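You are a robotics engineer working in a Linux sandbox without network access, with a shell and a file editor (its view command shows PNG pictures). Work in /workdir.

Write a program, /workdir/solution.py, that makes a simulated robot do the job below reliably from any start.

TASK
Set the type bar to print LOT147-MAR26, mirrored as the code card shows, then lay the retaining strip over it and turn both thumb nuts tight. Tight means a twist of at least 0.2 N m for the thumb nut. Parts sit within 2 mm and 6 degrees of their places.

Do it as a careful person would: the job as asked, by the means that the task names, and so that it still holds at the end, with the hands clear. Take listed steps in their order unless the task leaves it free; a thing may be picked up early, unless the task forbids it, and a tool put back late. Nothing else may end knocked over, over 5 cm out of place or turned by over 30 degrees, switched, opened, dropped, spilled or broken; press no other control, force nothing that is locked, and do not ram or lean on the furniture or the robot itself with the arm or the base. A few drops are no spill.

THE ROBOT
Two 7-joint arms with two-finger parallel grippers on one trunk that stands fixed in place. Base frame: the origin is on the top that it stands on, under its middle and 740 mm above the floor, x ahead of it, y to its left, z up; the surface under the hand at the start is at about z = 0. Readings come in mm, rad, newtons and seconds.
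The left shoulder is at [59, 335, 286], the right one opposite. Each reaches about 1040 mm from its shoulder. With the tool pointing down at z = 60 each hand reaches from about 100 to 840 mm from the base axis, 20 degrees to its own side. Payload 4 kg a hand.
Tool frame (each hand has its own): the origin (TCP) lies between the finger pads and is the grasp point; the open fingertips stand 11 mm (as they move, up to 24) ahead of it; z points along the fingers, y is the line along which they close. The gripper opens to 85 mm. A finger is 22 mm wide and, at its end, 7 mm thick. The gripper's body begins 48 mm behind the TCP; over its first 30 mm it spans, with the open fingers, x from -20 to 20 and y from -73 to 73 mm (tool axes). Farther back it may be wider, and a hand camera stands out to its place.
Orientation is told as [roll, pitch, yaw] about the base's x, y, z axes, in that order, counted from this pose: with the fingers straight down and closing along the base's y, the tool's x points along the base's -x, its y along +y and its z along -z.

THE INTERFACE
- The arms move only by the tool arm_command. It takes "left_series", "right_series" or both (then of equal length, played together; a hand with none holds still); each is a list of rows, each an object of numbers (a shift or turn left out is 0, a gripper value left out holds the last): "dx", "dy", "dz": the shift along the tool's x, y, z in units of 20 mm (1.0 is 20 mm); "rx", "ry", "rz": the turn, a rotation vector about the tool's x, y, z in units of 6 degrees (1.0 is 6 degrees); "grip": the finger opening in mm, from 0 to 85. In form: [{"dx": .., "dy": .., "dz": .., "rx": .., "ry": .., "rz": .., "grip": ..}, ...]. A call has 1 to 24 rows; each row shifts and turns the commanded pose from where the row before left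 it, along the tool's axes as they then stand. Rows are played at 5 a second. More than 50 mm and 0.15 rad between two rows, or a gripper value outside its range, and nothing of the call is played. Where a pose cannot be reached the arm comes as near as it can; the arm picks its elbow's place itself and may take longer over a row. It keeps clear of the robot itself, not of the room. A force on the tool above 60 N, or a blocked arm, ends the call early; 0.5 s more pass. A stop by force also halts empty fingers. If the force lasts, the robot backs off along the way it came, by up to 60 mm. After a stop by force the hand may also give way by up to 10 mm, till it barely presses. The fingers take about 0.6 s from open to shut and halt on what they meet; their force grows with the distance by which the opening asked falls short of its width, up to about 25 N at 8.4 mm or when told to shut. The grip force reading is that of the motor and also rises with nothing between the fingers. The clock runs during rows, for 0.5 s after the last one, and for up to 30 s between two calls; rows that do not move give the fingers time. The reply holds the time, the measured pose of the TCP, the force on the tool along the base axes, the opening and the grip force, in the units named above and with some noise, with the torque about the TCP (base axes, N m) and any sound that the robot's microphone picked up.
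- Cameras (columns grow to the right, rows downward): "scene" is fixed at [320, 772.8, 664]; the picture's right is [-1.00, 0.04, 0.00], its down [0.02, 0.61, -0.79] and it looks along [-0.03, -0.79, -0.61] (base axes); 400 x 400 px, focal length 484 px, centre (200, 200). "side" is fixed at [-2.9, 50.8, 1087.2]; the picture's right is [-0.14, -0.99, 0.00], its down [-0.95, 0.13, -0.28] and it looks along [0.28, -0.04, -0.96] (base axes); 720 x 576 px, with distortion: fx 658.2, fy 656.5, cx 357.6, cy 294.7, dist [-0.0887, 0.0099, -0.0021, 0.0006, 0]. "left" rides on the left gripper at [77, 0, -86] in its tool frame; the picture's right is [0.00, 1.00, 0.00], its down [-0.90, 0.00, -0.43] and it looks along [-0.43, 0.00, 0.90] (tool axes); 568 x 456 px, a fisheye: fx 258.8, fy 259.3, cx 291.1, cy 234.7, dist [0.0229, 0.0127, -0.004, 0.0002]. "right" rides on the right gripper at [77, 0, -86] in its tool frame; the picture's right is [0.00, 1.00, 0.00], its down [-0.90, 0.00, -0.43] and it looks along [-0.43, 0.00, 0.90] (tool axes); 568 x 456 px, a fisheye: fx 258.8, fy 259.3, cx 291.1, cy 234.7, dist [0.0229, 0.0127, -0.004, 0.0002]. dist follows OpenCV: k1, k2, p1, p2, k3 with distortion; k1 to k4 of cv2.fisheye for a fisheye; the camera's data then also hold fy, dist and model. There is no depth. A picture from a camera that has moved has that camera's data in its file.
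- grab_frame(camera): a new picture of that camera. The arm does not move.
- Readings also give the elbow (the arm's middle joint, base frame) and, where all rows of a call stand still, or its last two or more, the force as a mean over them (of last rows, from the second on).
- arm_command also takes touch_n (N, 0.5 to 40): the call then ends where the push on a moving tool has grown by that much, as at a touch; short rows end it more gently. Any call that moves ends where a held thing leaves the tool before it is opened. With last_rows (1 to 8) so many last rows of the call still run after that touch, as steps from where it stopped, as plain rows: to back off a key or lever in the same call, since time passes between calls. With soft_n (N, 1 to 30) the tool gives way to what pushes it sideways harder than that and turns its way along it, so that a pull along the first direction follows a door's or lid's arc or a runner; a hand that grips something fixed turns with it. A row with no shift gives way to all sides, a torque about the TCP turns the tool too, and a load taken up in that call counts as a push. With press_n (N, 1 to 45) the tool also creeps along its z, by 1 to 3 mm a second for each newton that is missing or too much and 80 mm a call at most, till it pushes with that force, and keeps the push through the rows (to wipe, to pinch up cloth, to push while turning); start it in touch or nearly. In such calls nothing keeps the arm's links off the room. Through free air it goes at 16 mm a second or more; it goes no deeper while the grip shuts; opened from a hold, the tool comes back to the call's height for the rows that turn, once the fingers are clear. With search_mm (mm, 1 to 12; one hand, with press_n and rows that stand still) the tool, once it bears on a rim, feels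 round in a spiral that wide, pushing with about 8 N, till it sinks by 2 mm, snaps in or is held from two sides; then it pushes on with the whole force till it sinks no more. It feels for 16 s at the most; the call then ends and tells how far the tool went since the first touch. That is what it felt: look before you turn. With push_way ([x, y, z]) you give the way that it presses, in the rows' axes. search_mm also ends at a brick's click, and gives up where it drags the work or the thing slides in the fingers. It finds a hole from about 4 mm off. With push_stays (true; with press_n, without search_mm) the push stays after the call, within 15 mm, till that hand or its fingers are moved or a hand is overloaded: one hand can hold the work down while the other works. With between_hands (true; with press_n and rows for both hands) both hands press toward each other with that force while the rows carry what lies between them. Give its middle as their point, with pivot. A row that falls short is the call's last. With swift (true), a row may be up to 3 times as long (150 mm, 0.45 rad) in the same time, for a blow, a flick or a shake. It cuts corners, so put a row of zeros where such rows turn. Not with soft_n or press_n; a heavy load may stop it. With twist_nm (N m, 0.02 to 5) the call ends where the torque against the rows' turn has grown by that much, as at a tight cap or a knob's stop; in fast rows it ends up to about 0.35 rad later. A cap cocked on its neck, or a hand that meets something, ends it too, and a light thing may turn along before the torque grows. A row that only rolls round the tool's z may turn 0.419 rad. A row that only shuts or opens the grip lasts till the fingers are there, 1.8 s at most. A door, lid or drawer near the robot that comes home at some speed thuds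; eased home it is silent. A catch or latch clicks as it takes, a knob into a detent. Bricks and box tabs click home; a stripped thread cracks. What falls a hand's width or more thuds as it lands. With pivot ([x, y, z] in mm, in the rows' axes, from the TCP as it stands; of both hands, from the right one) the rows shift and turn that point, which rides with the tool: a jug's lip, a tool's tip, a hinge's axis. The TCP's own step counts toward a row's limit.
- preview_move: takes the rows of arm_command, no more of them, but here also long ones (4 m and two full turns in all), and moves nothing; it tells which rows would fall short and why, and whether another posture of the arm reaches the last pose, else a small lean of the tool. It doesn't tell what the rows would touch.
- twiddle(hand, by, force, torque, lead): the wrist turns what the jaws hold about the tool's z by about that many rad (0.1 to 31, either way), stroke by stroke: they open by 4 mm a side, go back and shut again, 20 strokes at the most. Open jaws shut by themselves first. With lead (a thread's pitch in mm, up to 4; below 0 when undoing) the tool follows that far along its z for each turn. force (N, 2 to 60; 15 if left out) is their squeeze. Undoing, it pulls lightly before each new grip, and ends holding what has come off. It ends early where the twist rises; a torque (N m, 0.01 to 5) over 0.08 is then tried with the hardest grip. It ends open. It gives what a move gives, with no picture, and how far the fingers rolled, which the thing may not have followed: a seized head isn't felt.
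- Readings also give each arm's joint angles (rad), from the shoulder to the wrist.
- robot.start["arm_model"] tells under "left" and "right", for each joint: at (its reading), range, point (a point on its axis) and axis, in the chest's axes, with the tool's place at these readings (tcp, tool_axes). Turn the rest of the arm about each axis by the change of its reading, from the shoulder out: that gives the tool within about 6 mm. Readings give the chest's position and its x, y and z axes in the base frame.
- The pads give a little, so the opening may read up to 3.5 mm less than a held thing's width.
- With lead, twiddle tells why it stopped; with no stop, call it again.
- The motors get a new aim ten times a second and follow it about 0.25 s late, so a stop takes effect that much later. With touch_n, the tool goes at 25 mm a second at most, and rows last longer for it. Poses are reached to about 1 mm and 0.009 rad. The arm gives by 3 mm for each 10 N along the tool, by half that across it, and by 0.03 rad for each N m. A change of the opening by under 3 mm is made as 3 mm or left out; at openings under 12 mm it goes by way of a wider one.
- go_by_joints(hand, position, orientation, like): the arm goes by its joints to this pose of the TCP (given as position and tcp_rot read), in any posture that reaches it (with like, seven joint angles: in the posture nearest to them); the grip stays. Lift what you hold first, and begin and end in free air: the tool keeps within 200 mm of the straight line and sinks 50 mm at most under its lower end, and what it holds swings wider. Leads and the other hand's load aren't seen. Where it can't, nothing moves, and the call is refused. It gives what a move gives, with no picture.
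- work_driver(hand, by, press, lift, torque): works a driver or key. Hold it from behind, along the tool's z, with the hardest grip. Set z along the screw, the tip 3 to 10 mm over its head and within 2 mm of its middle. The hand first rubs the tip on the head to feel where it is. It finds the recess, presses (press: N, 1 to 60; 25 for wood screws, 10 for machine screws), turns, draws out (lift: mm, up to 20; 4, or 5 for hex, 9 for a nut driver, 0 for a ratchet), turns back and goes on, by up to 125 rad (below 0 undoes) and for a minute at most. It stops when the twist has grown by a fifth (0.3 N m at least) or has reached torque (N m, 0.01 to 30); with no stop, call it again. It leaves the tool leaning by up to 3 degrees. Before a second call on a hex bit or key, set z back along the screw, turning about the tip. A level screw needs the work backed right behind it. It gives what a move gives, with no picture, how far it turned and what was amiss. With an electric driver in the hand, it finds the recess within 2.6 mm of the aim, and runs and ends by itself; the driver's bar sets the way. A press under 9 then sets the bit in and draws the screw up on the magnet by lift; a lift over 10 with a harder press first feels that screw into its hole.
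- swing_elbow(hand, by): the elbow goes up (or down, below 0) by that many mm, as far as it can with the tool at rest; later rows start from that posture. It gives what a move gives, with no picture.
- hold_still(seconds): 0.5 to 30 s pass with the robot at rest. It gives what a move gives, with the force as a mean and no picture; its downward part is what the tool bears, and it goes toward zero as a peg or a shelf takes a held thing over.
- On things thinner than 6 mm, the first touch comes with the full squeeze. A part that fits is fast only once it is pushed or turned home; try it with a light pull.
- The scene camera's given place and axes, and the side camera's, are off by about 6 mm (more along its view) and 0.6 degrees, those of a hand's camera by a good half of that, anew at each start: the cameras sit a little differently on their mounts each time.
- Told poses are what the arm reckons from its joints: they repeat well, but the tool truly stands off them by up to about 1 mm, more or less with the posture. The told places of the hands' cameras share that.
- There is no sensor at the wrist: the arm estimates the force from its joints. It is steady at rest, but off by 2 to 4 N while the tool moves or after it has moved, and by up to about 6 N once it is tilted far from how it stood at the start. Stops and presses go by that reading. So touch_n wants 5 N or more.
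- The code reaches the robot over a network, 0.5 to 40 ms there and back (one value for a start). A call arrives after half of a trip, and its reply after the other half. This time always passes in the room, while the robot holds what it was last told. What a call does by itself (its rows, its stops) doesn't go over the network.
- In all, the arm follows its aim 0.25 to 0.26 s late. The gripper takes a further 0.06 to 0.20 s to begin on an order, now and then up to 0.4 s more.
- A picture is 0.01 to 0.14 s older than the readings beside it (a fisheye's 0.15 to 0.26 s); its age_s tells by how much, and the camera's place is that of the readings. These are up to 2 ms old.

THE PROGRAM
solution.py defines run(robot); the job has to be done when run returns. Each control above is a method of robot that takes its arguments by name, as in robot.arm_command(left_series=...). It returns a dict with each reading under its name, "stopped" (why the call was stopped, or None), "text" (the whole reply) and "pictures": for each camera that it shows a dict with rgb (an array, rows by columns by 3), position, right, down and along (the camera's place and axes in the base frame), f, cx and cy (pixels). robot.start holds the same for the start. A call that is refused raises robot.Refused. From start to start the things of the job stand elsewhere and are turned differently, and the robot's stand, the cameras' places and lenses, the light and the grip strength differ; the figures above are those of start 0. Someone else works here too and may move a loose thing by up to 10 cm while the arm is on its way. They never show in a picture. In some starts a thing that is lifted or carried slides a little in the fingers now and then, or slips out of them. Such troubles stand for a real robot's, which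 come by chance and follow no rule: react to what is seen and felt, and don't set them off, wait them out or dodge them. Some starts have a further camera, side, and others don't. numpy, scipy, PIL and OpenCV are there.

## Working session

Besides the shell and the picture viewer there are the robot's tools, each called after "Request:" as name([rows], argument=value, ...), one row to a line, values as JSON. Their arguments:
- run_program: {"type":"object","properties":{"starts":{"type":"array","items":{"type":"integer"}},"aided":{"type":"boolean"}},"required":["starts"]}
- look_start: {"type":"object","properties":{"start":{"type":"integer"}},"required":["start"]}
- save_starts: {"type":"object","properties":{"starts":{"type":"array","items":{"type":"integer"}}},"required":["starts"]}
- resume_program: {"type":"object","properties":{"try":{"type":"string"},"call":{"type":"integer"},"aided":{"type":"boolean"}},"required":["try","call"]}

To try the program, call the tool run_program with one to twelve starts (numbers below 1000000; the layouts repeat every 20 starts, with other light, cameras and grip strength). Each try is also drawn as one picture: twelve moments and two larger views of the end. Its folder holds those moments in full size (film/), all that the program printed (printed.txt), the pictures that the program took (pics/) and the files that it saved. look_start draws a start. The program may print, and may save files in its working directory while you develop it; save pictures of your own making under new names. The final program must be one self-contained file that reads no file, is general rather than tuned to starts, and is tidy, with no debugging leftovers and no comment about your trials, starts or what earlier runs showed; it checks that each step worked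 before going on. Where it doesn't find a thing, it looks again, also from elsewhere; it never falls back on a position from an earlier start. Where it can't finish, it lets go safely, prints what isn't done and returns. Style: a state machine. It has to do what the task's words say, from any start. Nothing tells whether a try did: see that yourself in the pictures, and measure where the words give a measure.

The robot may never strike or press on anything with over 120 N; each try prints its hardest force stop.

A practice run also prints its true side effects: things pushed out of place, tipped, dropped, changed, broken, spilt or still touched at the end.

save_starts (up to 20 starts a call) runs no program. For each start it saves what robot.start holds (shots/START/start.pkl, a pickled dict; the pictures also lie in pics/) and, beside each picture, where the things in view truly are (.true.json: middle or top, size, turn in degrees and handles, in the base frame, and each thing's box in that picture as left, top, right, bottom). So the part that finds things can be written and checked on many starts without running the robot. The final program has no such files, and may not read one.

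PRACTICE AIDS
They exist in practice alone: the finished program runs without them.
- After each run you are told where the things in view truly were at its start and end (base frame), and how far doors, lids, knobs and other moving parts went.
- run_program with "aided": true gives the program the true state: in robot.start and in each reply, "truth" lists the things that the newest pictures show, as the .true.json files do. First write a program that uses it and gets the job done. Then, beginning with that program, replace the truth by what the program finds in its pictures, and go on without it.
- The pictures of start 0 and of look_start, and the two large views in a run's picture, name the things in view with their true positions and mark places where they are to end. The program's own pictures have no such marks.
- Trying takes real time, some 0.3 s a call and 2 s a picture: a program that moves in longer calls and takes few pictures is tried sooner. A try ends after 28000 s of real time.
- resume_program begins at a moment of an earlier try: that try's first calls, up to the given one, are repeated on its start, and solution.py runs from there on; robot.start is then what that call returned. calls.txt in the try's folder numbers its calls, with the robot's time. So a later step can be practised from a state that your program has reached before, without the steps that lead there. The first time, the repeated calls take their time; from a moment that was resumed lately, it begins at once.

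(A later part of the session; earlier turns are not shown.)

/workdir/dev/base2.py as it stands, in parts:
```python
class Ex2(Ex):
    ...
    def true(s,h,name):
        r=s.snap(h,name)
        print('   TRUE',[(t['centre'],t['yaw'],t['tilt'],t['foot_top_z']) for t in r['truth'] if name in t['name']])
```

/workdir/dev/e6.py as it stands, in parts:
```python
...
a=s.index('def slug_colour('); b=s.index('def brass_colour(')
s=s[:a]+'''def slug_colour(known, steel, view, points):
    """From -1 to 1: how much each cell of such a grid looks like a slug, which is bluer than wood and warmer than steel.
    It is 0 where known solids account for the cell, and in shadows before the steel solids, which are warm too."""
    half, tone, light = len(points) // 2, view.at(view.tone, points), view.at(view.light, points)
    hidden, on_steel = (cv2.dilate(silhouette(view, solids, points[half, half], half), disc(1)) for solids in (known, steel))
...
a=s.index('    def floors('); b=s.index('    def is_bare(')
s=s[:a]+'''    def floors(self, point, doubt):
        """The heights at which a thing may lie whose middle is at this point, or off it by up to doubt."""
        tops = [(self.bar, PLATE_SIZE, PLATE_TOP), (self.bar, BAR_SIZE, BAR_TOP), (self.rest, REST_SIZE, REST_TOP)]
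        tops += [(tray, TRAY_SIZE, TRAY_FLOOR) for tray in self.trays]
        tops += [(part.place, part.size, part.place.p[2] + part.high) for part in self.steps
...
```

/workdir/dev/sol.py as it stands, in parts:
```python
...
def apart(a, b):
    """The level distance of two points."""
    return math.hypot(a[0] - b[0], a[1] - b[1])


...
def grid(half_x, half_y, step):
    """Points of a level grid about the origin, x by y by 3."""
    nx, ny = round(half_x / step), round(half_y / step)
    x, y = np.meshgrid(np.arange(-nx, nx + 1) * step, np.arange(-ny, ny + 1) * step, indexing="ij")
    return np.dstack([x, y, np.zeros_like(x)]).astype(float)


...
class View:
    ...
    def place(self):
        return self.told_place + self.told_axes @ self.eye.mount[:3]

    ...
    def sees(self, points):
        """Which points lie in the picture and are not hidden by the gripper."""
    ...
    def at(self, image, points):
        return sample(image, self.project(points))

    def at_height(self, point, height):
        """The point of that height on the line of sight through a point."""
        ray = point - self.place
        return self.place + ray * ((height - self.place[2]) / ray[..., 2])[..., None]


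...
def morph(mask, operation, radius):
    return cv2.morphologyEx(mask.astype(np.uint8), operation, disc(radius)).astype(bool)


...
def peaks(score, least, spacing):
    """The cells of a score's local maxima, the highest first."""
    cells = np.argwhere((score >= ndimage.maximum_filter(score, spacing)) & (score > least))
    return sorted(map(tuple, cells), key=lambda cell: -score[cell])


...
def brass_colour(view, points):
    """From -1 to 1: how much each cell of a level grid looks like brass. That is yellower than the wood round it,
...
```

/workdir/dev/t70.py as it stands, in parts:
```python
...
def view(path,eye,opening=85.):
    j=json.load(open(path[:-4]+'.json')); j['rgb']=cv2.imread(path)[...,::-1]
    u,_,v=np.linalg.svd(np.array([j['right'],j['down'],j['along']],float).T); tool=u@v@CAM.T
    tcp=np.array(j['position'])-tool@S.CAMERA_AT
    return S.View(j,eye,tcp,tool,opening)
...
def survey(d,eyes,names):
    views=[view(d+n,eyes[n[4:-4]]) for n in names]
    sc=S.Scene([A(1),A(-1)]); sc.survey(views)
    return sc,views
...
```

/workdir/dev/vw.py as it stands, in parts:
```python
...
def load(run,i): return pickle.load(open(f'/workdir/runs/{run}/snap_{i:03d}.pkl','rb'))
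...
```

```bash
cd /workdir; cat src/g_job.py; ls runs | tail -70 | tr '\n' ' '
```

```text
# ---------------------------------------------------------------- the job

MOST_TROUBLES = 24
TIGHT_TORQUE, TIGHT_PROOFS, STROKES_A_ROUND, MOST_ROUNDS = 0.2, 6, 7, 20


class Job:
    """The state machine. Each state is a method that gives the next state, or None at the end."""

    def __init__(self, robot):
        self.robot = robot
        self.failures = (Trouble, robot.Refused, ValueError, cv2.error)
        self.arms = [Arm(name, robot) for name in ("left", "right")]
        self.scene = Scene(self.arms)
        self.planner = Planner(self.scene)
        self.arm, self.part, self.plan, self.held = self.arms[0], None, None, None
        self.troubles, self.doubts = 0, []

    def run(self):
        state = self.begin
        while state is not None:
            try:
                state = self.give_up() if self.troubles > MOST_TROUBLES else state()
            except self.failures as trouble:
                self.count_trouble(trouble)
                state = self.recover

    def count_trouble(self, what):
        print(what)
        self.troubles += 1
        if self.part is not None:
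            self.part.troubles += 1

    # -------- moves

    def travel(self, goal, opening=None):
        arm, load = self.arm, None
        if self.held is not None:
            load = (self.part.corners(self.held.place) - self.held.pose.p) @ self.held.pose.axes
        arm.move(self.planner.route(arm, goal, self.held.width if self.held else opening or arm.opening, load), opening)

    def park(self):
        self.arm.straighten()
        if np.linalg.norm(self.arm.pose.p - self.arm.parking.p) > 20:
            self.travel(self.arm.parking)
        self.arm.straighten()
        self.arm.clear_elbow()

    def use(self, arm):
        if arm is not self.arm:
            self.park()
            self.arm = arm

    def view_from(self, pose, opening=None):
        self.travel(pose, opening)
        return self.arm.view()

    def view_of(self, point, height):
        """A view from above a point, by the arm on that side if it can."""
        for arm in sorted(self.arms, key=lambda arm: -arm.side * point[1] - 100 * (arm is self.arm)):
            for pose in self.planner.overlooks(arm, point, height, (90 * arm.side, 180, -90 * arm.side, 0)):
                self.use(arm)
                with suppress(NoWay):
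                    return self.view_from(pose, 60.0)
        return None

    def views_round(self, point):
        views = [self.view_of(point + aside, 110.0) for aside in ([25.0, -55.0, 0.0], [-60.0, 0.0, 0.0], [25.0, 55.0, 0.0])]
        if not any(views):
            raise Trouble("no hand can look there")
        return [view for view in views if view is not None]

    def take(self, grasp):
        """Comes down round the part and closes on it."""
        self.use(grasp.arm)
        part, arm = self.part, self.arm
        clear = max(12.0, part.high - part.tip_height + 6)
        self.scene.failed_grasps.append(grasp.pose)
        self.travel(grasp.pose.raised(clear), grasp.width + part.finger_room)
        if arm.lower(clear):
            if arm.pose.p[2] - grasp.pose.p[2] > 4:
                raise Trouble(f"the fingers touched something beside the {part.name}")
            arm.go(arm.pose.raised(1.0))
        if not -3.5 < arm.grip(0.0) - grasp.width < 2.0:
            raise Trouble(f"the fingers did not close on the {part.name}")
        self.scene.failed_grasps.pop()
        self.held = grasp

    def lift(self):
        rise = max(LOOSE_TOP + TRAVEL_GAP + 2 - self.held.place.p[2], 28.0)
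        self.arm.move(line(self.arm.pose, self.arm.pose.raised(rise), 12.0))

    def let_go(self):
        self.arm.grip(self.held.width + self.part.release_room)
        self.held = None
        self.arm.move(line(self.arm.pose, self.arm.pose.raised(30.0), 15.0))

    def look_in_hand(self, allowed, adopt):
        """Checks that the part sits in the fingers as reckoned, within that much, and may adopt what is seen.
        Every third try goes by the reckoning alone, in case that the light deceives."""
        view, expected = self.arm.view(), self.held.place_at(*self.arm.measured())
        seen = self.part.find_in_hand(view, expected) if self.part.troubles % 3 < 2 else None
        if seen is not None and apart(seen.p, expected.p) > allowed:
            raise Trouble(f"the {self.part.name} has shifted in the fingers")
        if seen is not None and adopt:
            self.held = replace(self.held, pose=self.arm.pose_reached(), place=seen)
        return view

    def sits_at(self, target):
        """Whether the part shows at that place, at a first or a second look."""
        pose, opening = self.plan.grasp.pose_for(target), self.plan.grasp.width + self.part.release_room
        looks = [pose.raised(45.0), replace(pose, p=pose.p + pose.axes @ [0.0, 30.0, -75.0])]
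        for look in looks:
            with suppress(Trouble):
                if self.part.sits_at(self.view_from(look, opening), target):
                    return True
        return False

    def stroke(self, start, turn_a_row):
        """Turns the nut clockwise, by little enough for the fingers to pass the end slug, and goes back open."""
        nut, end = self.part, replace(start, yaw=start.yaw - self.part.swing)
        self.arm.move([start, 0.0, *line(start, end, turn=turn_a_row), end, NUT_WIDE + nut.release_room,
                       *line(end, start, turn=23.5)], free=False)

    def nut_resists(self, start):
        """Whether a stroke meets the twist of a tight nut."""
        nut, arm = self.part, self.arm
        if abs(arm.grip(0.0) - NUT_WIDE) > 3.5:
            raise Trouble(f"the fingers did not close on the {nut.name}")
        resisted = arm.roll(-nut.swing, TIGHT_TORQUE)
        arm.move([NUT_WIDE + nut.release_room, *line(arm.pose, start), start, start])
        return resisted

    # -------- states: finding things

    def begin(self):
        for arm in self.arms:
            learn_colours(arm.view(self.robot.start["pictures"][arm.name]))
        self.use(self.arms[1])
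        self.park()
        return self.survey

    def survey(self):
        """Looks over the whole table, each hand over its half."""
        views, self.plan = [], None
        for arm in sorted(self.arms, key=lambda arm: arm is not self.arm):
            self.use(arm)
            shift = 40.0 * (self.troubles % 3 - 1) if self.troubles else 0.0
            for y in (150.0 + shift, 380.0 + shift):
                pose = arm.wound(Pose(np.array([340.0, y * arm.side, 290.0]), 90 * arm.side))
                views.append(self.view_from(arm.eased(pose), 85.0))
        self.scene.survey(views)
        return self.calibrate

    def calibrate(self):
        """Lets each hand look at the empty bar from several sides, to learn its camera's mount and the bar's place."""
        bar = self.scene.bar
        for arm in sorted((arm for arm in self.arms if arm.bar is None), key=lambda arm: arm is not self.arm):
            self.use(arm)
            sides = [(110, 90 * arm.side), (-20, 90 * arm.side), (-20, 180), (-90, -90 * arm.side)]
            poses = [arm.eased(arm.wound(Pose(bar.p + [0.0, y * arm.side, 115.0], yaw))) for y, yaw in sides]
            views = [self.view_from(pose, 60.0) for pose in poses]
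            mount, place, share = calibrate(views[2:] + views[:2], bar)
            if share < 0.7:
                raise Trouble(f"the {arm.name} camera's views of the bar do not agree")
            arm.eye.mount, arm.bar = mount, place
            self.scene.bar = place
        return self.choose_part

    def choose_part(self):
        self.part, self.plan = next((part for part in self.scene.steps if not part.done), None), None
        if self.part is None:
            return self.finish
        if self.arm.is_contorted:
            self.park()
        if self.part.place is not None:
            return self.find_part
        if isinstance(self.part, Slug) and self.scene.specks + self.scene.lumps:
            return self.search if self.scene.specks else self.examine_lump
        if isinstance(self.part, Strip) or self.scene.is_bar_searched:
            raise Trouble(f"the {self.part.name} is not in sight")
        return self.search_bar

    def search(self):
        """Reads the next group of specks. One that shows no sign is kept as a lump."""
        specks = self.scene.specks
        groups = [[other for other in specks if apart(other, speck) < 110] for speck in specks]
        centre = np.mean(max(groups, key=len), axis=0) * [1, 1, 0] + (TRAY_FLOOR + GLYPH_Z) * UP
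        view = self.view_of(centre, 125.0)
        self.scene.lumps.append(specks.pop(np.argmin([apart(speck, centre) for speck in specks])))
        if view is not None:
            self.scene.read_slugs(view, centre)
            self.scene.find_lumps(view, centre)
        return self.choose_part

    def search_bar(self):
        """Looks along the bar, onto which a slug or nut that is nowhere else may have dropped."""
        scene = self.scene
        scene.is_bar_searched = True
        views = [view for view in (self.view_of(scene.bar.point([x, 0.0, 0.0]), 130.0) for x in (-110.0, 0.0, 110.0)) if view]
        if isinstance(self.part, Slug):
            scene.lumps += reversed(scene.patches_on_bar(views, scene.lump_colour)[:3])
            return self.choose_part
        for patch in scene.patches_on_bar(views, brass_colour):
            self.part.place = Place(patch, scene.bar.yaw)
            return self.examine_nut
        return self.choose_part

    def examine_lump(self):
        """Looks from three sides at a lump, which may be a fallen slug."""
        lump = self.scene.lumps.pop()
        views = self.views_round(lump)
        for view in views:
            self.scene.read_slugs(view, lump * [1, 1, 0] + (TRAY_FLOOR + GLYPH_Z) * UP)
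        if self.part.place is not None:
            return self.find_part
        fallen = Fallen.find(views, self.scene.lump_colour, SLUG_POSTURES, lump, self.scene.floors)
        if fallen is None or (fallen.is_upright and fallen.place.p[2] <= TRAY_FLOOR):
            return self.choose_part
        self.count_trouble("a slug has fallen")
        self.scene.lumps = [other for other in self.scene.lumps if apart(other, fallen.place.p) > 25]
        self.part = fallen
        return self.pick_up

    def examine_nut(self):
        """Looks from three sides at a nut that has not shown its flat top, and so tells how it lies."""
        nut, point = self.part, self.part.place.p
        views = self.views_round(point)
        fallen = Fallen.find(views, brass_colour, (NUT_UPRIGHT, NUT_ON_EDGE), point, self.scene.floors)
        if fallen is None:
            raise Trouble(f"the {nut.name} is no longer where it was")
        if fallen.is_upright and fallen.place.p[2] <= TRAY_FLOOR:
            nut.place = nut.find_near(views[-1], fallen.place) or fallen.place
            if not nut.is_upside_down(views):
                return self.pick_up
            fallen = Fallen(NUT_UPSIDE_DOWN, nut.place)
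        self.count_trouble(f"the {nut.name} has fallen")
        self.part, nut.place = fallen, None
        return self.pick_up

    def find_part(self):
        """Looks at the part from above and then from where the hand comes down, which gives its height too."""
        part, expected = self.part, self.part.place
        grasp = self.planner.likely_grasp(part, self.arm)
        self.use(grasp.arm)
        first = self.view_from(self.planner.first_look(part, grasp), grasp.width + part.finger_room)
        if not part.sight(first, self.scene):
            if isinstance(part, Nut):
                return self.examine_nut
            raise Trouble(f"the {part.name} is no longer where it was")
        if apart(part.place.p, expected.p) > 30:
            self.count_trouble(f"the {part.name} has moved")
            return self.find_part
        grasp = self.planner.likely_grasp(part, self.arm)
        second = self.view_from(self.planner.second_look(part, self.arm, grasp, first))
        place = part.measure(first, second, self.scene.floors(part.place.p, 8.0, part))
        if place is None:
            self.count_trouble(f"the {part.name} has moved")
            return self.examine_nut if isinstance(part, Nut) and part.troubles % 2 == 0 else self.find_part
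        part.place = place
        is_odd = isinstance(part, Nut) and (place.p[2] > TRAY_FLOOR + 2.5 or part.is_upside_down([first, second]))
        return self.examine_nut if is_odd else self.pick_up

    # -------- states: moving things

    def pick_up(self):
        plan = self.planner.plan(self.part, self.arm)
        self.take(plan.grasp)
        self.plan = plan
        if plan.final:
            self.look_in_hand(6.0, adopt=isinstance(self.part, Slug))
        self.lift()
        return self.carry if plan.final else self.set_down

    def carry(self):
        """Brings the part over its place and looks how it sits in the fingers."""
        part, arm, target = self.part, self.arm, self.plan.target
        self.travel(self.held.pose_for(target).raised(HOVER - target.p[2]))
        view = self.look_in_hand(part.play, adopt=isinstance(part, Strip))
        if isinstance(part, Slug):
            shift = fit_bar(view, arm.bar, CODE.index(part.sign) + 2).p - arm.bar.p
            self.plan = replace(self.plan, target=Place(target.p + shift, target.yaw))
        return self.put_in

    def put_in(self):
        """Lowers the part into its place, feeling for the way in where it meets a rim."""
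        part, arm = self.part, self.arm
        seated = self.held.pose_for(self.plan.target)
        above = part.rim - part.seat + 4
        arm.go(seated.raised(above), step=10.0)
        touched = arm.lower(0.0, above + 3)
        if touched and arm.pose.p[2] - seated.p[2] > part.seat_doubt:
            arm.feel_in(8, 3)
        if abs(arm.pose.p[2] - seated.p[2]) > part.seat_doubt + 2:
            raise Trouble(f"the {part.name} did not go in")
        if isinstance(part, Nut):
            return self.run_down
        self.let_go()
        return self.check_seat

    def check_seat(self):
        """Looks whether the part sits in its place. A nut that does is taken again to be run down."""
        part, target = self.part, self.plan.target
        if not self.sits_at(target):
            self.count_trouble(f"the {part.name} is not in its place")
            return self.survey
        if isinstance(part, Nut):
            seated = self.plan.grasp.pose_for(target)
            self.travel(seated.raised(16.0))
            if self.arm.lower(16.0):
                raise Trouble(f"the fingers touched something beside the {part.name}")
            return self.run_down
        part.place, part.done = target, True
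        return self.choose_part

    def run_down(self):
        """Turns the nut down its free thread, with the hand following it."""
        nut, self.held = self.part, None
        free_thread, sink = nut.seat - BAR_TOP - STRIP_THICK, THREAD_PITCH * nut.swing / 360
        start = Pose(np.r_[self.arm.pose.p[:2], self.plan.grasp.pose_for(self.plan.target).p[2]], self.arm.pose.yaw)
        for count in range(1, math.ceil(free_thread / sink) + 3):
            self.stroke(start.raised(-min(count * sink, free_thread)), 23.5)
        return self.tighten

    def tighten(self):
        """Goes on in rounds of slow strokes till the wrist has felt the full twist again and again.
        The fingers slip on the seated nut, but each slow stroke still takes it a little further."""
        nut, start, proofs = self.part, self.arm.pose, 0
        for _ in range(MOST_ROUNDS):
            proofs += self.nut_resists(start)
            for _ in range(STROKES_A_ROUND):
                self.stroke(start, 4.5)
            if proofs == TIGHT_PROOFS:
                break
        else:
            self.doubts.append(f"the {nut.name} is not proved tight")
        self.arm.move(line(start, start.raised(35.0), 15.0))
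        nut.place, nut.done = self.plan.target, True
        return self.choose_part

    def set_down(self):
        """Stands the part on a free spot, from which it is taken anew."""
        part, target = self.part, self.plan.target
        self.travel(self.held.pose_for(target).raised(16.0))
        self.arm.lower(10.0, 12.0)
        self.let_go()
        part.place, self.plan = target, None
        if isinstance(part, Fallen):
            return self.survey if part.is_upright else self.turn_over
        return self.find_part

    def turn_over(self):
        """Takes a fallen part with the hand tilted, to set it down in its next posture."""
        turning = self.planner.turning(self.part)
        if turning is None:
            return self.pick_up
        grasp, turned, plan = turning
        self.take(grasp)
        self.lift()
        self.part, self.held, self.plan = turned, plan.grasp, plan
        return self.set_down

    # -------- states: troubles and the end

    def holds_part(self):
        return self.held is not None and abs(self.arm.grip(0.0) - self.held.width) < 4

    def free_hand(self):
        arm, self.held = self.arm, None
        arm.grip(min(85.0, max(arm.opening, arm.value("gripper_width") + 8)))
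        arm.back_out(100.0)

    def recover(self):
        """Sets down what the hand still holds; else frees the hand and looks where things are now."""
        arm = self.arm
        if self.holds_part():
            arm.back_out(arm.pose.p[2] + HOVER - self.held.place_at(*arm.measured()).p[2])
            self.plan = self.planner.to_spot(self.part, [self.held], arm) or Plan(0.0, self.held, self.part.place, False)
            return self.set_down
        self.free_hand()
        return self.check_seat if self.plan is not None and self.plan.final else self.survey

    def give_up(self):
        """Lets go only of what has a support: a free spot, or else whatever lies below."""
        with suppress(*self.failures):
            if self.recover() == self.set_down:
                self.set_down()
        with suppress(*self.failures):
            if self.holds_part():
                self.arm.lower(self.arm.pose.p[2])
            self.free_hand()
        return self.finish()

    def finish(self):
        with suppress(*self.failures):
            self.park()
        missing = [f"the {part.name} is not in place" for part in self.scene.steps if not part.done] + self.doubts
        print("Not done: " + ", ".join(missing) if missing else "Done: the type is set and clamped.")
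        return None


def run(robot):
    Job(robot).run()
031_start81 031_start85 031_start88 031_start89 034_start80 034_start83 035_start205 035_start207 035_start209 035_start215 035_start225 035_start238 036_start200 036_start201 036_start202 036_start203 036_start204 036_start206 036_start208 036_start210 036_start211 036_start212 036_start213 036_start214 037_start211 038_start300 038_start301 038_start302 038_start303 038_start304 038_start305 038_start306 038_start307 038_start308 038_start309 039_start310 039_start311 039_start312 039_start313 039_start314 039_start315 039_start316 039_start317 039_start318 039_start319 040_start211 041_start211 042_start211 043_start211 044_start211 045_start211 046_start211 047_start211 048_start211 049_start211 050_start211 051_start0 051_start211 051_start307 051_start52 052_start320 052_start321 052_start322 052_start323 052_start324 052_start325 052_start326 052_start327 052_start328 052_start329 
```

```bash
cd /workdir; ls runs/052_start324 | head; ls runs/052_start324/pics | head -12; cat runs/052_start324/printed.txt | head -30; ls runs | wc -l; ls shots | head -50 | tr '\n' ' '; nproc; free -g
```

```text
calls.txt
film
film.png
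pics
printed.txt
solution.py
000_left.json
000_left.png
000_right.json
000_right.png
000_scene.json
000_scene.png
000_side.json
000_side.png
006_right.json
006_right.png
009_right.json
009_right.png
the slug 7 has shifted in the fingers
the slug - has shifted in the fingers
the right thumb nut is not in sight
the right thumb nut is not in sight
the right thumb nut is not in sight
the right thumb nut is not in sight
the right thumb nut is not in sight
the right thumb nut is not in sight
the right thumb nut is not in sight
the right thumb nut is not in sight
the right thumb nut is not in sight
the right thumb nut is not in sight
the right thumb nut is not in sight
the right thumb nut is not in sight
the right thumb nut is not in sight
the right thumb nut is not in sight
the right thumb nut is not in sight
the right thumb nut is not in sight
the right thumb nut is not in sight
the right thumb nut is not in sight
the right thumb nut is not in sight
the right thumb nut is not in sight
the right thumb nut is not in sight
the right thumb nut is not in sight
the right thumb nut is not in sight
Not done: the right thumb nut is not in place, the left thumb nut is not in place
160
0 1 10 11 12 13 14 15 16 17 18 19 2 200 201 202 203 204 205 206 207 208 209 210 211 212 213 214 215 216 217 218 219 220 221 222 223 224 225 226 227 228 229 230 231 232 233 234 235 236 2
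               total        used        free      shared  buff/cache   available
Mem:               3           0           3           0           0           3
Swap:              0           0           0
```

```bash
cd /workdir; ls shots/0 shots/0/pics 2>/dev/null | head -30; python - <<'E'
import json,glob
f=sorted(glob.glob('/workdir/shots/4/pics/*.true.json'))
print(f)
j=json.load(open(f[0]))
print(type(j), (j if isinstance(j,list) else list(j.items()))[:3])
E
cat dev/vw.py; for d in runs/*; do echo -n "$(basename $d):$(ls $d/pics 2>/dev/null | grep -c 'png') "; done
```

```text
shots/0:
pics
start.pkl

shots/0/pics:
000_left.json
000_left.png
000_left.true.json
000_right.json
000_right.png
000_right.true.json
000_scene.json
000_scene.png
000_scene.true.json
000_side.json
000_side.png
000_side.true.json
['/workdir/shots/4/pics/000_left.true.json', '/workdir/shots/4/pics/000_right.true.json', '/workdir/shots/4/pics/000_scene.true.json', '/workdir/shots/4/pics/000_side.true.json']
<class 'dict'> [('time_s', 0.0), ('things', [{'name': 'letter l slug', 'centre': [422.0, -317.0, 21.0], 'size': [14.0, 24.0, 34.0], 'yaw': -79.0, 'tilt': 0, 'foot_top_z': [4.0, 38.0], 'box': [84, 197, 101, 213]}, {'name': 'letter o slug', 'centre': [365.0, -325.0, 21.0], 'size': [14.0, 24.0, 34.0], 'yaw': -86.0, 'tilt': 0, 'foot_top_z': [4.0, 38.0], 'box': [75, 171, 93, 187]}, {'name': 'letter t slug', 'centre': [358.0, 199.0, 21.0], 'size': [14.0, 24.0, 34.0], 'yaw': 77.0, 'tilt': 0, 'foot_top_z': [4.0, 38.0], 'box': [340, 153, 356, 171]}, {'name': 'figure one slug', 'centre': [404.0, 142.0, 21.0], 'size': [14.0, 24.0, 34.0], 'yaw': -103.0, 'tilt': 0, 'foot_top_z': [4.0, 38.0], 'box': [307, 178, 320, 196]}, {'name': 'figure four slug', 'centre': [376.0, -412.0, 21.0], 'size': [14.0, 24.0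, 34.0], 'yaw': -84.0, 'tilt': 0, 'foot_top_z': [4.0, 38.0], 'box': [51, 180, 67, 195]}, {'name': 'figure seven slug', 'centre': [369.0, 242.0, 21.0], 'size': [14.0, 24.0, 34.0], 'yaw': -108.0, 'tilt': 0, 'foot_top_z': [4.0, 38.0], 'box': [362, 160, 380, 178]}, {'name': 'dash slug', 'centre': [436.0, 270.0, 21.0], 'size': [14.0, 24.0, 34.0], 'yaw': -99.0, 'tilt': 0, 'foot_top_z': [4.0, 38.0], 'box': [375, 197, 390, 216]}, {'name': 'letter m slug', 'centre': [415.0, 185.0, 21.0], 'size': [14.0, 24.0, 34.0], 'yaw': -108.0, 'tilt': 0, 'foot_top_z': [4.0, 38.0], 'box': [330, 184, 345, 203]}, {'name': 'letter a slug', 'centre': [380.0, 285.0, 21.0], 'size': [14.0, 24.0, 34.0], 'yaw': -101.0, 'tilt': 0, 'foot_top_z': [4.0, 38.0], 'box': [385, 168, 403, 185]}, {'name': 'letter r slug', 'centre': [416.0, -274.0, 21.0], 'size': [14.0, 24.0, 34.0], 'yaw': 103.0, 'tilt': 0, 'foot_top_z': [4.0, 38.0], 'box': [97, 192, 115, 209]}, {'name': 'figure two slug', 'centre': [359.0, -281.0, 21.0], 'size': [14.0, 24.0, 34.0], 'yaw': 101.0, 'tilt': 0, 'foot_top_z': [4.0, 38.0], 'box': [88, 166, 107, 182]}, {'name': 'figure six slug', 'centre': [425.0, 228.0, 21.0], 'size': [14.0, 24.0, 34.0], 'yaw': -101.0, 'tilt': 0, 'foot_top_z': [4.0, 38.0], 'box': [353, 191, 369, 209]}, {'name': 'retaining strip', 'centre': [445.0, -50.0, 16.0], 'size': [282.0, 42.0, 8.0], 'yaw': -90.0, 'tilt': 0, 'foot_top_z': [12.0, 20.0], 'box': [138, 197, 284, 224]}, {'name': 'thumb nut', 'centre': [221.0, 210.0, 6.0], 'size': [26.0, 26.0, 12.0], 'yaw': -92.0, 'tilt': 0, 'foot_top_z': [0.0, 12.0], 'box': [347, 73, 365, 91]}, {'name': 'thumb nut', 'centre': [152.0, -187.0, 6.0], 'size': [26.0, 26.0, 12.0], 'yaw': -67.0, 'tilt': 0, 'foot_top_z': [0.0, 12.0], 'box': [118, 50, 137, 70]}, {'name': 'type leaflet', 'centre':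 [632.0, -290.0, 133.0], 'size': [420.0, 193.0, 265.0], 'yaw': -98.0, 'tilt': 0, 'foot_top_z': [0.0, 265.0], 'box': [15, 238, 221, 419]}])]
import pickle,cv2,numpy as np,sys
def load(run,i): return pickle.load(open(f'/workdir/runs/{run}/snap_{i:03d}.pkl','rb'))
def sheet(ims,cols,name,scale=1.0,rgb=True):
    ims=[cv2.resize(i,None,fx=scale,fy=scale,interpolation=cv2.INTER_CUBIC) if scale!=1 else i for i in ims]
    ims=[np.dstack([i]*3) if i.ndim==2 else i for i in ims]
    h=max(i.shape[0] for i in ims); w=max(i.shape[1] for i in ims)
    rows=(len(ims)+cols-1)//cols
    out=np.zeros((rows*(h+2),cols*(w+2),3),np.uint8)
    for k,i in enumerate(ims):
        r,c=divmod(k,cols); out[r*(h+2):r*(h+2)+i.shape[0],c*(w+2):c*(w+2)+i.shape[1]]=np.clip(i,0,255)
    cv2.imwrite('/workdir/v/'+name,out[...,::-1] if rgb else out)
002_start3:4 003_start0:25 004_start0:30 005_start0:4 006_start0:33 007_start0:29 008_start0:9 009_start0:18 010_start0:47 011_start0:7 012_start20:8 012_start21:8 012_start22:8 012_start23:8 012_start24:8 012_start25:8 012_start26:8 012_start27:8 012_start28:8 012_start29:8 013_start42:33 014_start41:131 014_start42:76 014_start43:89 014_start48:91 015_start41:100 015_start44:136 015_start45:97 015_start46:154 015_start47:140 015_start49:91 015_start50:93 015_start51:91 015_start52:155 015_start53:106 015_start54:114 015_start55:96 016_start49:115 016_start52:141 017_start52:0 018_start52:0 019_start52:39 020_start60:129 020_start61:126 020_start62:161 020_start63:131 021_start60:108 021_start63:161 021_start64:49 021_start66:165 022_start100:95 022_start101:109 022_start102:197 022_start103:95 022_start104:97 022_start105:103 022_start106:120 022_start107:97 022_start108:97 022_start109:104 023_start67:343 023_start68:127 023_start69:290 023_start70:256 024_start0:8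 025_start68:0 026_start71:52 026_start72:52 026_start73:55 026_start74:54 027_start75:311 027_start76:168 027_start77:334 027_start78:571 028_start56:93 028_start57:97 028_start58:93 028_start59:106 028_start96:93 028_start99:104 029_start80:134 029_start81:4 029_start83:136 029_start87:143 031_start121:8 031_start128:8 031_start129:8 031_start141:8 031_start148:8 031_start149:8 031_start81:8 031_start85:8 031_start88:8 031_start89:8 034_start80:159 034_start83:124 035_start205:107 035_start207:97 035_start209:93 035_start215:97 035_start225:119 035_start238:117 036_start200:117 036_start201:105 036_start202:94 036_start203:108 036_start204:94 036_start206:93 036_start208:93 036_start210:98 036_start211:97 036_start212:93 036_start213:93 036_start214:97 037_start211:49 038_start300:110 038_start301:100 038_start302:99 038_start303:93 038_start304:118 038_start305:97 038_start306:91 038_start307:95 038_start308:109 038_start309:99 039_start310:94 039_start311:91 039_start312:91 039_start313:99 039_start314:95 039_start315:95 039_start316:93 039_start317:91 039_start318:91 039_start319:101 040_start211:26 041_start211:14 042_start211:11 043_start211:20 044_start211:9 045_start211:39 046_start211:13 047_start211:23 048_start211:62 049_start211:16 050_start211:14 051_start0:47 051_start211:46 051_start307:46 051_start52:47 052_start320:93 052_start321:107 052_start322:91 052_start323:93 052_start324:248 052_start325:97 052_start326:92 052_start327:95 052_start328:99 052_start329:91 
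```

```bash
cd /workdir; cat > dev/t72.py <<'E'
import sys; sys.path.insert(0,'/workdir/dev')
from t70 import *
import math,pickle
from multiprocessing import Pool
def truth(start):
    out={}
    for f in glob.glob(f'/workdir/shots/{start%20}/pics/*.true.json'):
        for t in json.load(open(f))['things']:
            out[(t['name'],tuple(t['centre']))]=t
    return list(out.values())
def cands(view,centre,hx,hy,allowed):
    step=1.5
    points=S.grid(hx,hy,step)+centre
    offsets=S.grid(24,24,step)
    radius,bearing=np.hypot(offsets[...,0],offsets[...,1]),np.arctan2(offsets[...,1],offsets[...,0])
    def mean(image,inner,outer,sector=True):
        kernel=((radius>=inner)&(radius<=outer)&sector).astype(np.float32)
        return cv2.filter2D(image,-1,kernel/kernel.sum(),borderType=cv2.BORDER_REPLICATE)
    colour,tone=view.at(view.colour,points),view.at(view.tone,points)
    light=colour[...,:2].mean(axis=2)
    brass=np.dstack([1.5*light,colour[...,1]-colour[...,2]])
    rims=[]
    for middle in np.arange(8)*math.pi/4:
        sector=np.cos(bearing-middle)>0.9
        rims.append(np.linalg.norm(mean(brass,6,11,sector)-mean(brass,16,21,sector),axis=2))
    rim=np.sort(rims,axis=0)[1:4].mean(axis=0)
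    bore=np.min([mean(light,5,10,np.cos(bearing-middle)>0.7) for middle in np.arange(4)*math.pi/2],axis=0)
    score=np.sqrt(np.maximum(bore-mean(light,0,2.2),0)*rim)
    score*=S.morph(view.sees(points),cv2.MORPH_ERODE,7)&allowed(points)
    t=mean(tone,5,11)
    offs=S.grid(45,45,1.5); ring=np.abs(np.linalg.norm(offs,axis=-1)-7.5)<3.5
    return [dict(score=float(score[c]),p=points[c],tone=float(t[c]),brass=float(S.brass_colour(view,points[c]+offs)[ring].mean())) for c in S.peaks(score,0.3,15)]
def one(run):
    cv2.setNumThreads(1)
    try:
        d,eyes,names=load(run)
        if len(names)<4: return None
        sc,views=survey(d,eyes,names[:4])
    except Exception as e:
        return None
    if not all(v.place[2]>330 for v in views): return None
    th=truth(int(run.split('start')[1]))
    rows=[]
    for k,v in enumerate(views):
        for c in cands(v,S.TABLE_MIDDLE+12*S.UP,*S.TABLE_HALF,sc.is_table):
            near=min(th,key=lambda t:S.apart(v.at_height(c['p'],float(t['foot_top_z'][1])),t['centre']))
            c.update(view=k,near=near['name'],dist=S.apart(v.at_height(c['p'],float(near['foot_top_z'][1])),near['centre']),run=run)
            rows.append(c)
    nuts=[t['centre'] for t in th if t['name']=='thumb nut']
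    got=[n.place and min(S.apart(n.place.p,c) for c in nuts) for n in sc.nuts]
    return run,rows,got,nuts
if __name__=='__main__':
    runs=[r for r in sorted(os.listdir('/workdir/runs')) if int(r[:3])>=12]
    with Pool(2) as p: res=[r for r in p.map(one,runs,1) if r]
    pickle.dump(res,open('/tmp/nutc.pkl','wb'))
    print(len(res))
    for run,rows,got,nuts in res:
        if any(g is None or g>8 for g in got): print(run,got)
E
time PYTHONDONTWRITEBYTECODE=1 OMP_NUM_THREADS=1 python dev/t72.py
```

```text
Still running in the background as job /tmp/bash_jobs.1000/ce14190d1a79 (pid 15111).
```

```bash
top -b -n1 | head -15; cat /tmp/bash_jobs.1000/ce14190d1a79/stdout /tmp/bash_jobs.1000/ce14190d1a79/stderr
```

```text
top - 07:07:59 up 21:01,  0 users,  load average: 2.14, 1.86, 1.16
Tasks: 85 total, 4 running, 81 sleep, 0 d-sleep, 0 stopped, 0 zombie
%Cpu(s): 88.9 us, 11.1 sy,  0.0 ni,  0.0 id,  0.0 wa,  0.0 hi,  0.0 si,  0.0 st 
MiB Mem :   3984.7 total,   2967.5 free,    690.6 used,    589.2 buff/cache     
MiB Swap:      0.0 total,      0.0 free,      0.0 used.   3294.2 avail Mem 

  PID USER      PR  NI    VIRT    RES    SHR S  %CPU  %MEM     TIME+ COMMAND
15115 agent     20   0  543248 200076  26360 R  96.2   4.9   8:59.59 python3.13
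15116 agent     20   0  522976 179844  26396 R  96.2   4.4   8:58.93 python3.13
  441 root      20   0   43412  26432   5640 R   4.8   0.6  18:39.11 python3.13
    1 root      10 -10   70600  15180   9928 S   0.0   0.4   8:21.00 process_a+
    2 root      20   0       0      0      0 S   0.0   0.0   0:00.03 kthreadd
    3 root      20   0       0      0      0 S   0.0   0.0   0:00.00 pool_work+
    4 root       0 -20       0      0      0 I   0.0   0.0   0:00.00 kworker/R+
    5 root       0 -20       0      0      0 I   0.0   0.0   0:00.00 kworker/R+
```

```bash
top -b -n1 | head -10 | tail -4; cat /tmp/bash_jobs.1000/ce14190d1a79/stdout /tmp/bash_jobs.1000/ce14190d1a79/stderr; cd /workdir; grep -n "def overlooks" -A22 src/f_plan.py; grep -n "def first_look" -A30 src/f_plan.py
```

```text
  PID USER      PR  NI    VIRT    RES    SHR S  %CPU  %MEM     TIME+ COMMAND
15115 agent     20   0  505872 162844  26360 R  91.4   4.0  11:59.08 python3.13
15116 agent     20   0  478340 133752  26396 R  86.6   3.3  11:56.55 python3.13
  441 root      20   0   43412  26432   5640 S   4.8   0.6  18:44.45 python3.13
52:    def overlooks(self, arm, point, height, yaws):
53-        """Free poses with the camera about over a point, the best first."""
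54-        for rise, behind, yaw, aside in itertools.product((0, 40, 90), (10, -30, 50, 90), yaws, (0, -60, 60)):
55-            shift = Pose(point, yaw).axes @ [behind - CAMERA_AT[0], aside, 0]
56-            pose = arm.wound(Pose((point + shift) * [1, 1, 0] + (height + rise) * UP, yaw))
57-            if self.is_free(arm, pose):
58-                yield pose
59-
60-    def first_look(self, part, grasp):
61-        """A pose from which the camera looks down on the part; another one after each trouble with it."""
62-        yaws = grasp.pose.yaw + np.array([0.0, 90.0, -90.0])
63-        poses = list(itertools.islice(self.overlooks(grasp.arm, part.place.p, part.look_height, yaws), 1 + part.troubles % 5))
64-        if not poses:
65-            raise Trouble(f"no hand can look at the {part.name}")
66-        return poses[-1]
67-
68-    def second_look(self, part, arm, grasp, first):
69-        """A pose, over the grasp where that can be, from which the camera sees the part at another angle."""
70-        def slope(camera):
71-            ray = camera - part.place.p - part.high * UP
72-            return ray / ray[2]
73-
74-        yaws = arm.pose.yaw + np.array([0.0, 90.0, -90.0])
60:    def first_look(self, part, grasp):
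61-        """A pose from which the camera looks down on the part; another one after each trouble with it."""
62-        yaws = grasp.pose.yaw + np.array([0.0, 90.0, -90.0])
63-        poses = list(itertools.islice(self.overlooks(grasp.arm, part.place.p, part.look_height, yaws), 1 + part.troubles % 5))
64-        if not poses:
65-            raise Trouble(f"no hand can look at the {part.name}")
66-        return poses[-1]
67-
68-    def second_look(self, part, arm, grasp, first):
69-        """A pose, over the grasp where that can be, from which the camera sees the part at another angle."""
70-        def slope(camera):
71-            ray = camera - part.place.p - part.high * UP
72-            return ray / ray[2]
73-
74-        yaws = arm.pose.yaw + np.array([0.0, 90.0, -90.0])
75-        over = [] if grasp.pose.tilt or grasp.arm is not arm else [grasp.pose.at_least(height) for height in (75.0, 95.0, 120.0)]
76-        for pose in itertools.chain(over, self.overlooks(arm, part.place.p, 95.0, yaws)):
77-            if (self.is_free(arm, pose, grasp.width + part.finger_room)
78-                    and apart(slope(pose.p + pose.axes @ CAMERA_AT), slope(first.place)) > 0.3):
79-                return pose
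80-        raise Trouble(f"no hand can look at the {part.name}")
81-
82-    def pose_cost(self, part, grasp, pose, swing=0.0):
83-        """How awkward it is to come down to a pose and to turn there; infinite where it cannot be done."""
84-        arm, opening = grasp.arm, grasp.width + part.finger_room
85-        poses = [pose] + [replace(pose, yaw=pose.yaw - turn) for turn in np.arange(swing, 0, -20)]
86-        if not all(arm.reaches(each) for each in poses) or not self.is_free(arm, pose.at_least(120.0 - 30 * (abs(pose.tilt) > 30)), opening):
87-            return math.inf
88-        gap = self.scene.tall_gap(hull_points(poses, opening), arm)
89-        return max(arm.strain(each) for each in poses) + max(0.0, 1 - gap / 25) ** 2 if gap > 3 else math.inf
90-
```

```bash
cat /tmp/bash_jobs.1000/ce14190d1a79/stdout; cd /workdir; python - <<'E'
import pickle,numpy as np,collections
res=pickle.load(open('/tmp/nutc.pkl','rb'))
rows=[c for r in res for c in r[1]]
T=[c for c in rows if c['near']=='thumb nut' and c['dist']<8]
F=[c for c in rows if not(c['near']=='thumb nut' and c['dist']<8)]
print(len(T),len(F))
pc=[0,0.5,2,10,50,90,98,99.5,100]
for k in('score','tone','brass'): print('true',k,np.percentile([c[k] for c in T],pc).round(2))
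print('true with tone>0.1:')
for c in sorted(T,key=lambda c:-c['tone'])[:25]: print(c['run'],c['view'],c['p'].round()[:2],*[round(c[k],2) for k in('score','tone','brass')])
print('false, score>0.4, brass>-0.15, tone<0.7')
G=[c for c in F if c['score']>0.4 and c['tone']<0.7 and c['brass']>-0.15]
print(len(G))
for c in sorted(G,key=lambda c:c['tone'])[:70]: print(c['run'],c['view'],c['p'].round()[:2],c['near'],round(c['dist']),*[round(c[k],2) for k in('score','tone','brass')])
E
```

```text
134
012_start21 [9.86154146165801, 7.810249675906654]
015_start52 [10.688779163215974, 5.656854249492381]
016_start52 [10.688779163215974, 5.656854249492381]
022_start109 [11.704699910719626, 8.276472678623424]
023_start68 [3.8078865529319543, 11.800423721205947]
026_start74 [7.0178344238090995, 8.860022573334675]
027_start78 [5.5901699437494745, 8.73212459828649]
028_start99 [4.031128874149275, 14.142135623730951]
031_start148 [8.54400374531753, 0.7071067811865476]
035_start238 [None, 1.4142135623730951]
036_start203 [None, 8.06225774829855]
036_start211 [8.514693182963201, 2.5495097567963922]
039_start312 [9.013878188659973, 1.118033988749895]
039_start318 [9.5524865872714, 10.124228365658293]
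040_start211 [8.514693182963201, 4.031128874149275]
051_start211 [8.514693182963201, 4.031128874149275]
051_start52 [10.688779163215974, 5.656854249492381]
052_start324 [None, 4.47213595499958]
052_start329 [10.977249200050075, 7.810249675906654]
453 1796
true score [0.3  0.43 0.5  0.63 0.88 1.19 1.37 1.48 1.56]
true tone [-5.77 -5.04 -4.14 -3.45 -0.98  0.2   0.41  0.59  0.88]
true brass [-0.78 -0.52 -0.14  0.32  1.    1.    1.    1.    1.  ]
true with tone>0.1:
035_start225 1 [ 313. -177.] 0.85 0.88 -0.54
036_start202 1 [ 253. -270.] 0.84 0.76 -0.17
022_start102 1 [ 244. -270.] 0.83 0.6 0.09
031_start85 1 [ 308. -182.] 1.18 0.58 -0.66
028_start59 2 [212. 141.] 0.84 0.51 0.09
035_start238 3 [289. 279.] 1.11 0.5 -0.14
052_start324 2 [222. 213.] 0.63 0.45 0.11
015_start45 1 [ 310. -177.] 0.83 0.44 -0.25
052_start324 3 [222. 210.] 0.7 0.41 0.1
020_start62 1 [ 248. -267.] 1.04 0.41 0.5
012_start24 1 [226. 210.] 0.95 0.4 0.3
022_start107 0 [288.  14.] 0.92 0.39 0.34
036_start202 1 [ 190. -250.] 0.8 0.38 0.43
035_start238 2 [289. 276.] 0.7 0.38 0.45
023_start67 0 [288.  21.] 0.89 0.38 0.48
027_start78 2 [288. 274.] 0.83 0.37 0.46
015_start54 0 [106.  60.] 0.48 0.37 -0.15
027_start78 3 [288. 273.] 1.17 0.36 0.45
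035_start215 0 [ 282. -110.] 0.87 0.34 0.49
028_start99 2 [212. 152.] 0.67 0.31 0.41
039_start312 2 [265. 222.] 0.66 0.3 0.42
022_start105 1 [ 308. -177.] 0.99 0.3 0.5
027_start75 0 [ 288. -108.] 1.12 0.3 0.49
012_start24 0 [226. 210.] 0.79 0.29 0.29
012_start23 2 [290. -72.] 1.15 0.29 0.48
false, score>0.4, brass>-0.15, tone<0.7
46
012_start21 3 [ 476. -282.] thumb nut 10 1.1 -4.32 1.0
022_start109 2 [517. -90.] thumb nut 12 1.16 -4.12 1.0
052_start329 2 [516. -92.] thumb nut 11 1.22 -3.64 1.0
031_start129 2 [522.  69.] thumb nut 8 0.81 -3.61 1.0
031_start121 2 [378. -69.] thumb nut 9 1.05 -3.2 1.0
031_start81 0 [ 482. -267.] thumb nut 10 0.76 -3.01 1.0
028_start99 2 [452.   0.] thumb nut 12 0.89 -2.71 1.0
020_start61 0 [ 487. -285.] thumb nut 8 0.92 -2.46 1.0
031_start148 0 [ 217. -336.] thumb nut 9 0.7 -2.42 0.99
023_start68 2 [370.  -4.] thumb nut 12 0.92 -2.13 1.0
022_start109 2 [512.  70.] thumb nut 8 0.83 -2.12 0.99
015_start46 2 [346. 102.] thumb nut 8 0.99 -1.36 1.0
036_start203 2 [301. -75.] thumb nut 8 0.81 -1.11 0.95
039_start318 2 [336. 102.] thumb nut 10 0.87 -1.06 0.99
027_start78 0 [349.  86.] thumb nut 25 0.4 -0.89 -0.08
028_start56 3 [186. 234.] thumb nut 20 0.44 -0.87 -0.03
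012_start23 2 [160.  42.] thumb nut 12 0.56 -0.8 0.09
036_start211 0 [ 342. -100.] thumb nut 9 0.63 -0.78 1.0
051_start211 0 [ 342. -100.] thumb nut 9 0.65 -0.74 0.96
036_start204 0 [ 163. -177.] thumb nut 15 0.53 -0.74 0.04
021_start64 0 [ 169. -184.] thumb nut 17 0.43 -0.73 0.05
031_start148 1 [ 217. -336.] thumb nut 9 0.93 -0.69 0.99
022_start106 0 [354.  82.] thumb nut 14 0.47 -0.68 -0.05
040_start211 0 [366. -10.] thumb nut 9 0.67 -0.64 0.93
051_start211 0 [366. -10.] thumb nut 9 0.67 -0.63 0.91
036_start211 0 [366. -10.] thumb nut 9 0.64 -0.62 0.94
028_start59 3 [228. 152.] thumb nut 17 0.4 -0.61 -0.07
028_start96 3 [181. 230.] thumb nut 14 0.41 -0.6 -0.1
040_start211 0 [ 342. -100.] thumb nut 9 0.71 -0.59 0.87
036_start206 0 [354.  80.] thumb nut 16 0.47 -0.58 -0.04
038_start304 0 [ 166. -182.] thumb nut 15 0.51 -0.53 -0.0
012_start24 2 [ 163. -180.] thumb nut 13 0.47 -0.52 -0.03
036_start210 1 [ 356. -162.] thumb nut 18 0.44 -0.47 -0.13
039_start314 0 [122.  42.] thumb nut 19 0.46 -0.42 -0.04
038_start304 1 [ 168. -194.] thumb nut 17 0.44 -0.41 -0.05
021_start66 0 [354.  86.] thumb nut 11 0.4 -0.32 -0.09
028_start99 3 [214. 159.] thumb nut 14 0.69 -0.26 0.71
039_start318 3 [282. 272.] thumb nut 10 1.01 -0.14 0.48
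016_start52 0 [319.  50.] thumb nut 11 0.96 -0.09 0.5
039_start312 0 [318.  30.] thumb nut 9 1.03 -0.08 0.53
051_start52 0 [319.  50.] thumb nut 11 0.99 -0.06 0.48
015_start52 0 [319.  50.] thumb nut 11 0.97 -0.05 0.47
026_start74 0 [108.  64.] thumb nut 9 0.87 0.01 0.53
039_start318 2 [280. 270.] thumb nut 12 0.67 0.08 0.39
014_start43 0 [156.  40.] thumb nut 9 0.79 0.13 0.42
051_start307 0 [283.  12.] thumb nut 9 0.89 0.28 0.43
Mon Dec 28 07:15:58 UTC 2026
```

```bash
cd /workdir; python - <<'E'
import pickle,numpy as np,math
res=pickle.load(open('/tmp/nutc.pkl','rb'))
ap=lambda a,b: math.hypot(a[0]-b[0],a[1]-b[1])
def pick(rows,gate,br,order):
    c=[r for r in rows if r['score']>0.4 and r['tone']<gate and r['brass']>br]
    out=[]
    for r in sorted(c,key=order):
        if all(ap(r['p'],o['p'])>20 for o in out): out.append(r)
    return out
for gate,br in((0.25,-0.15),(0.65,-0.15),(0.65,-0.3),(0.8,-0.3)):
  for nm,order in (('score',lambda r:-r['score']),('mix',lambda r:-r['score']-0.3*r['brass'])):
    bad=[];extra=0;err=[]
    for run,rows,got,nuts in res:
        out=pick(rows,gate,br,order); extra+=len(out)>2
        e=[min([ap(o['p'],n) for o in out[:2]],default=999) for n in nuts]
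        err+=e
        if max(e)>15: bad.append((run,np.round(e).tolist()))
    print(gate,br,nm,len(bad),'extra',extra,np.percentile(err,[50,90,98]).round(1),bad[:12])
for run,rows,got,nuts in res:
    if run in('035_start238','036_start203','052_start324'):
        print(run,nuts)
        for c in rows:
            if min(ap(c['p'],n) for n in nuts)<30: print('   ',c['view'],c['p'].round()[:2],*[round(c[k],2) for k in('score','tone','brass')])
rows=[c for r in res for c in r[1]]
G=[c for c in rows if c['score']>0.4 and not(c['near']=='thumb nut' and c['dist']<30)]
print(len(G))
for lo,hi in((-9,0.25),(0.25,0.45),(0.45,0.65),(0.65,0.8),(0.8,9)):
    g=[c for c in G if lo<=c['tone']<hi]
    print(lo,hi,len(g),g and (round(max(c['brass'] for c in g),2),round(max(c['score'] for c in g),2)),set(c['near'] for c in g) if len(g)<30 else '')
E
```

```text
0.25 -0.15 score 10 extra 1 [  4.    8.1 197. ] [('012_start23', [8.0, 197.0]), ('012_start24', [399.0, 5.0]), ('015_start44', [406.0, 4.0]), ('022_start104', [1.0, 403.0]), ('027_start75', [3.0, 203.0]), ('027_start78', [185.0, 6.0]), ('035_start215', [5.0, 197.0]), ('035_start238', [181.0, 1.0]), ('036_start203', [195.0, 8.0]), ('052_start324', [398.0, 5.0])]
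0.25 -0.15 mix 10 extra 1 [  4.    8.1 197. ] [('012_start23', [8.0, 197.0]), ('012_start24', [403.0, 4.0]), ('015_start44', [403.0, 1.0]), ('022_start104', [1.0, 403.0]), ('027_start75', [3.0, 203.0]), ('027_start78', [185.0, 6.0]), ('035_start215', [5.0, 197.0]), ('035_start238', [181.0, 1.0]), ('036_start203', [195.0, 8.0]), ('052_start324', [399.0, 4.0])]
0.65 -0.15 score 2 extra 1 [ 4.   7.5 10.9] [('022_start104', [1.0, 403.0]), ('036_start203', [195.0, 8.0])]
0.65 -0.15 mix 2 extra 1 [ 3.8  7.5 10.9] [('022_start104', [1.0, 403.0]), ('036_start203', [195.0, 8.0])]
0.65 -0.3 score 1 extra 5 [ 4.   7.5 10.7] [('022_start104', [1.0, 403.0])]
0.65 -0.3 mix 1 extra 5 [ 3.8  7.5 10.7] [('022_start104', [1.0, 403.0])]
0.8 -0.3 score 1 extra 5 [ 4.   7.5 10.7] [('022_start104', [1.0, 403.0])]
0.8 -0.3 mix 1 extra 5 [ 3.8  7.5 10.7] [('022_start104', [1.0, 403.0])]
035_start238 [[287.0, 280.0, 6.0], [342.0, 109.0, 6.0]]
    2 [343. 108.] 1.03 -0.83 1.0
    2 [289. 276.] 0.7 0.38 0.45
    2 [294. 261.] 0.34 -0.17 -0.41
    3 [289. 279.] 1.11 0.5 -0.14
036_start203 [[150.0, 48.0, 6.0], [293.0, -76.0, 6.0]]
    0 [290. -74.] 0.64 0.26 0.3
    0 [151.  51.] 0.46 0.28 -0.78
    2 [301. -75.] 0.81 -1.11 0.95
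    2 [158.  48.] 0.66 0.11 -0.22
052_start324 [[221.0, 210.0, 6.0], [152.0, -187.0, 6.0]]
    0 [ 154. -183.] 0.5 -0.7 0.78
    0 [ 169. -178.] 0.4 -0.74 -0.12
    1 [ 170. -195.] 0.67 -0.88 -0.41
    1 [ 156. -183.] 0.59 -0.17 0.05
    2 [222. 213.] 0.63 0.45 0.11
    3 [222. 210.] 0.7 0.41 0.1
    3 [236. 216.] 0.35 -0.18 -0.54
536
-9 0.25 78 (-0.24, 0.76) 
0.25 0.45 148 (-0.69, 0.71) 
0.45 0.65 294 (-0.63, 0.79) 
0.65 0.8 13 (-0.99, 0.61) {'figure four slug', 'retaining strip', 'dash slug', 'letter a slug'}
0.8 9 3 (-0.97, 0.43) {'thumb nut', 'retaining strip'}
```

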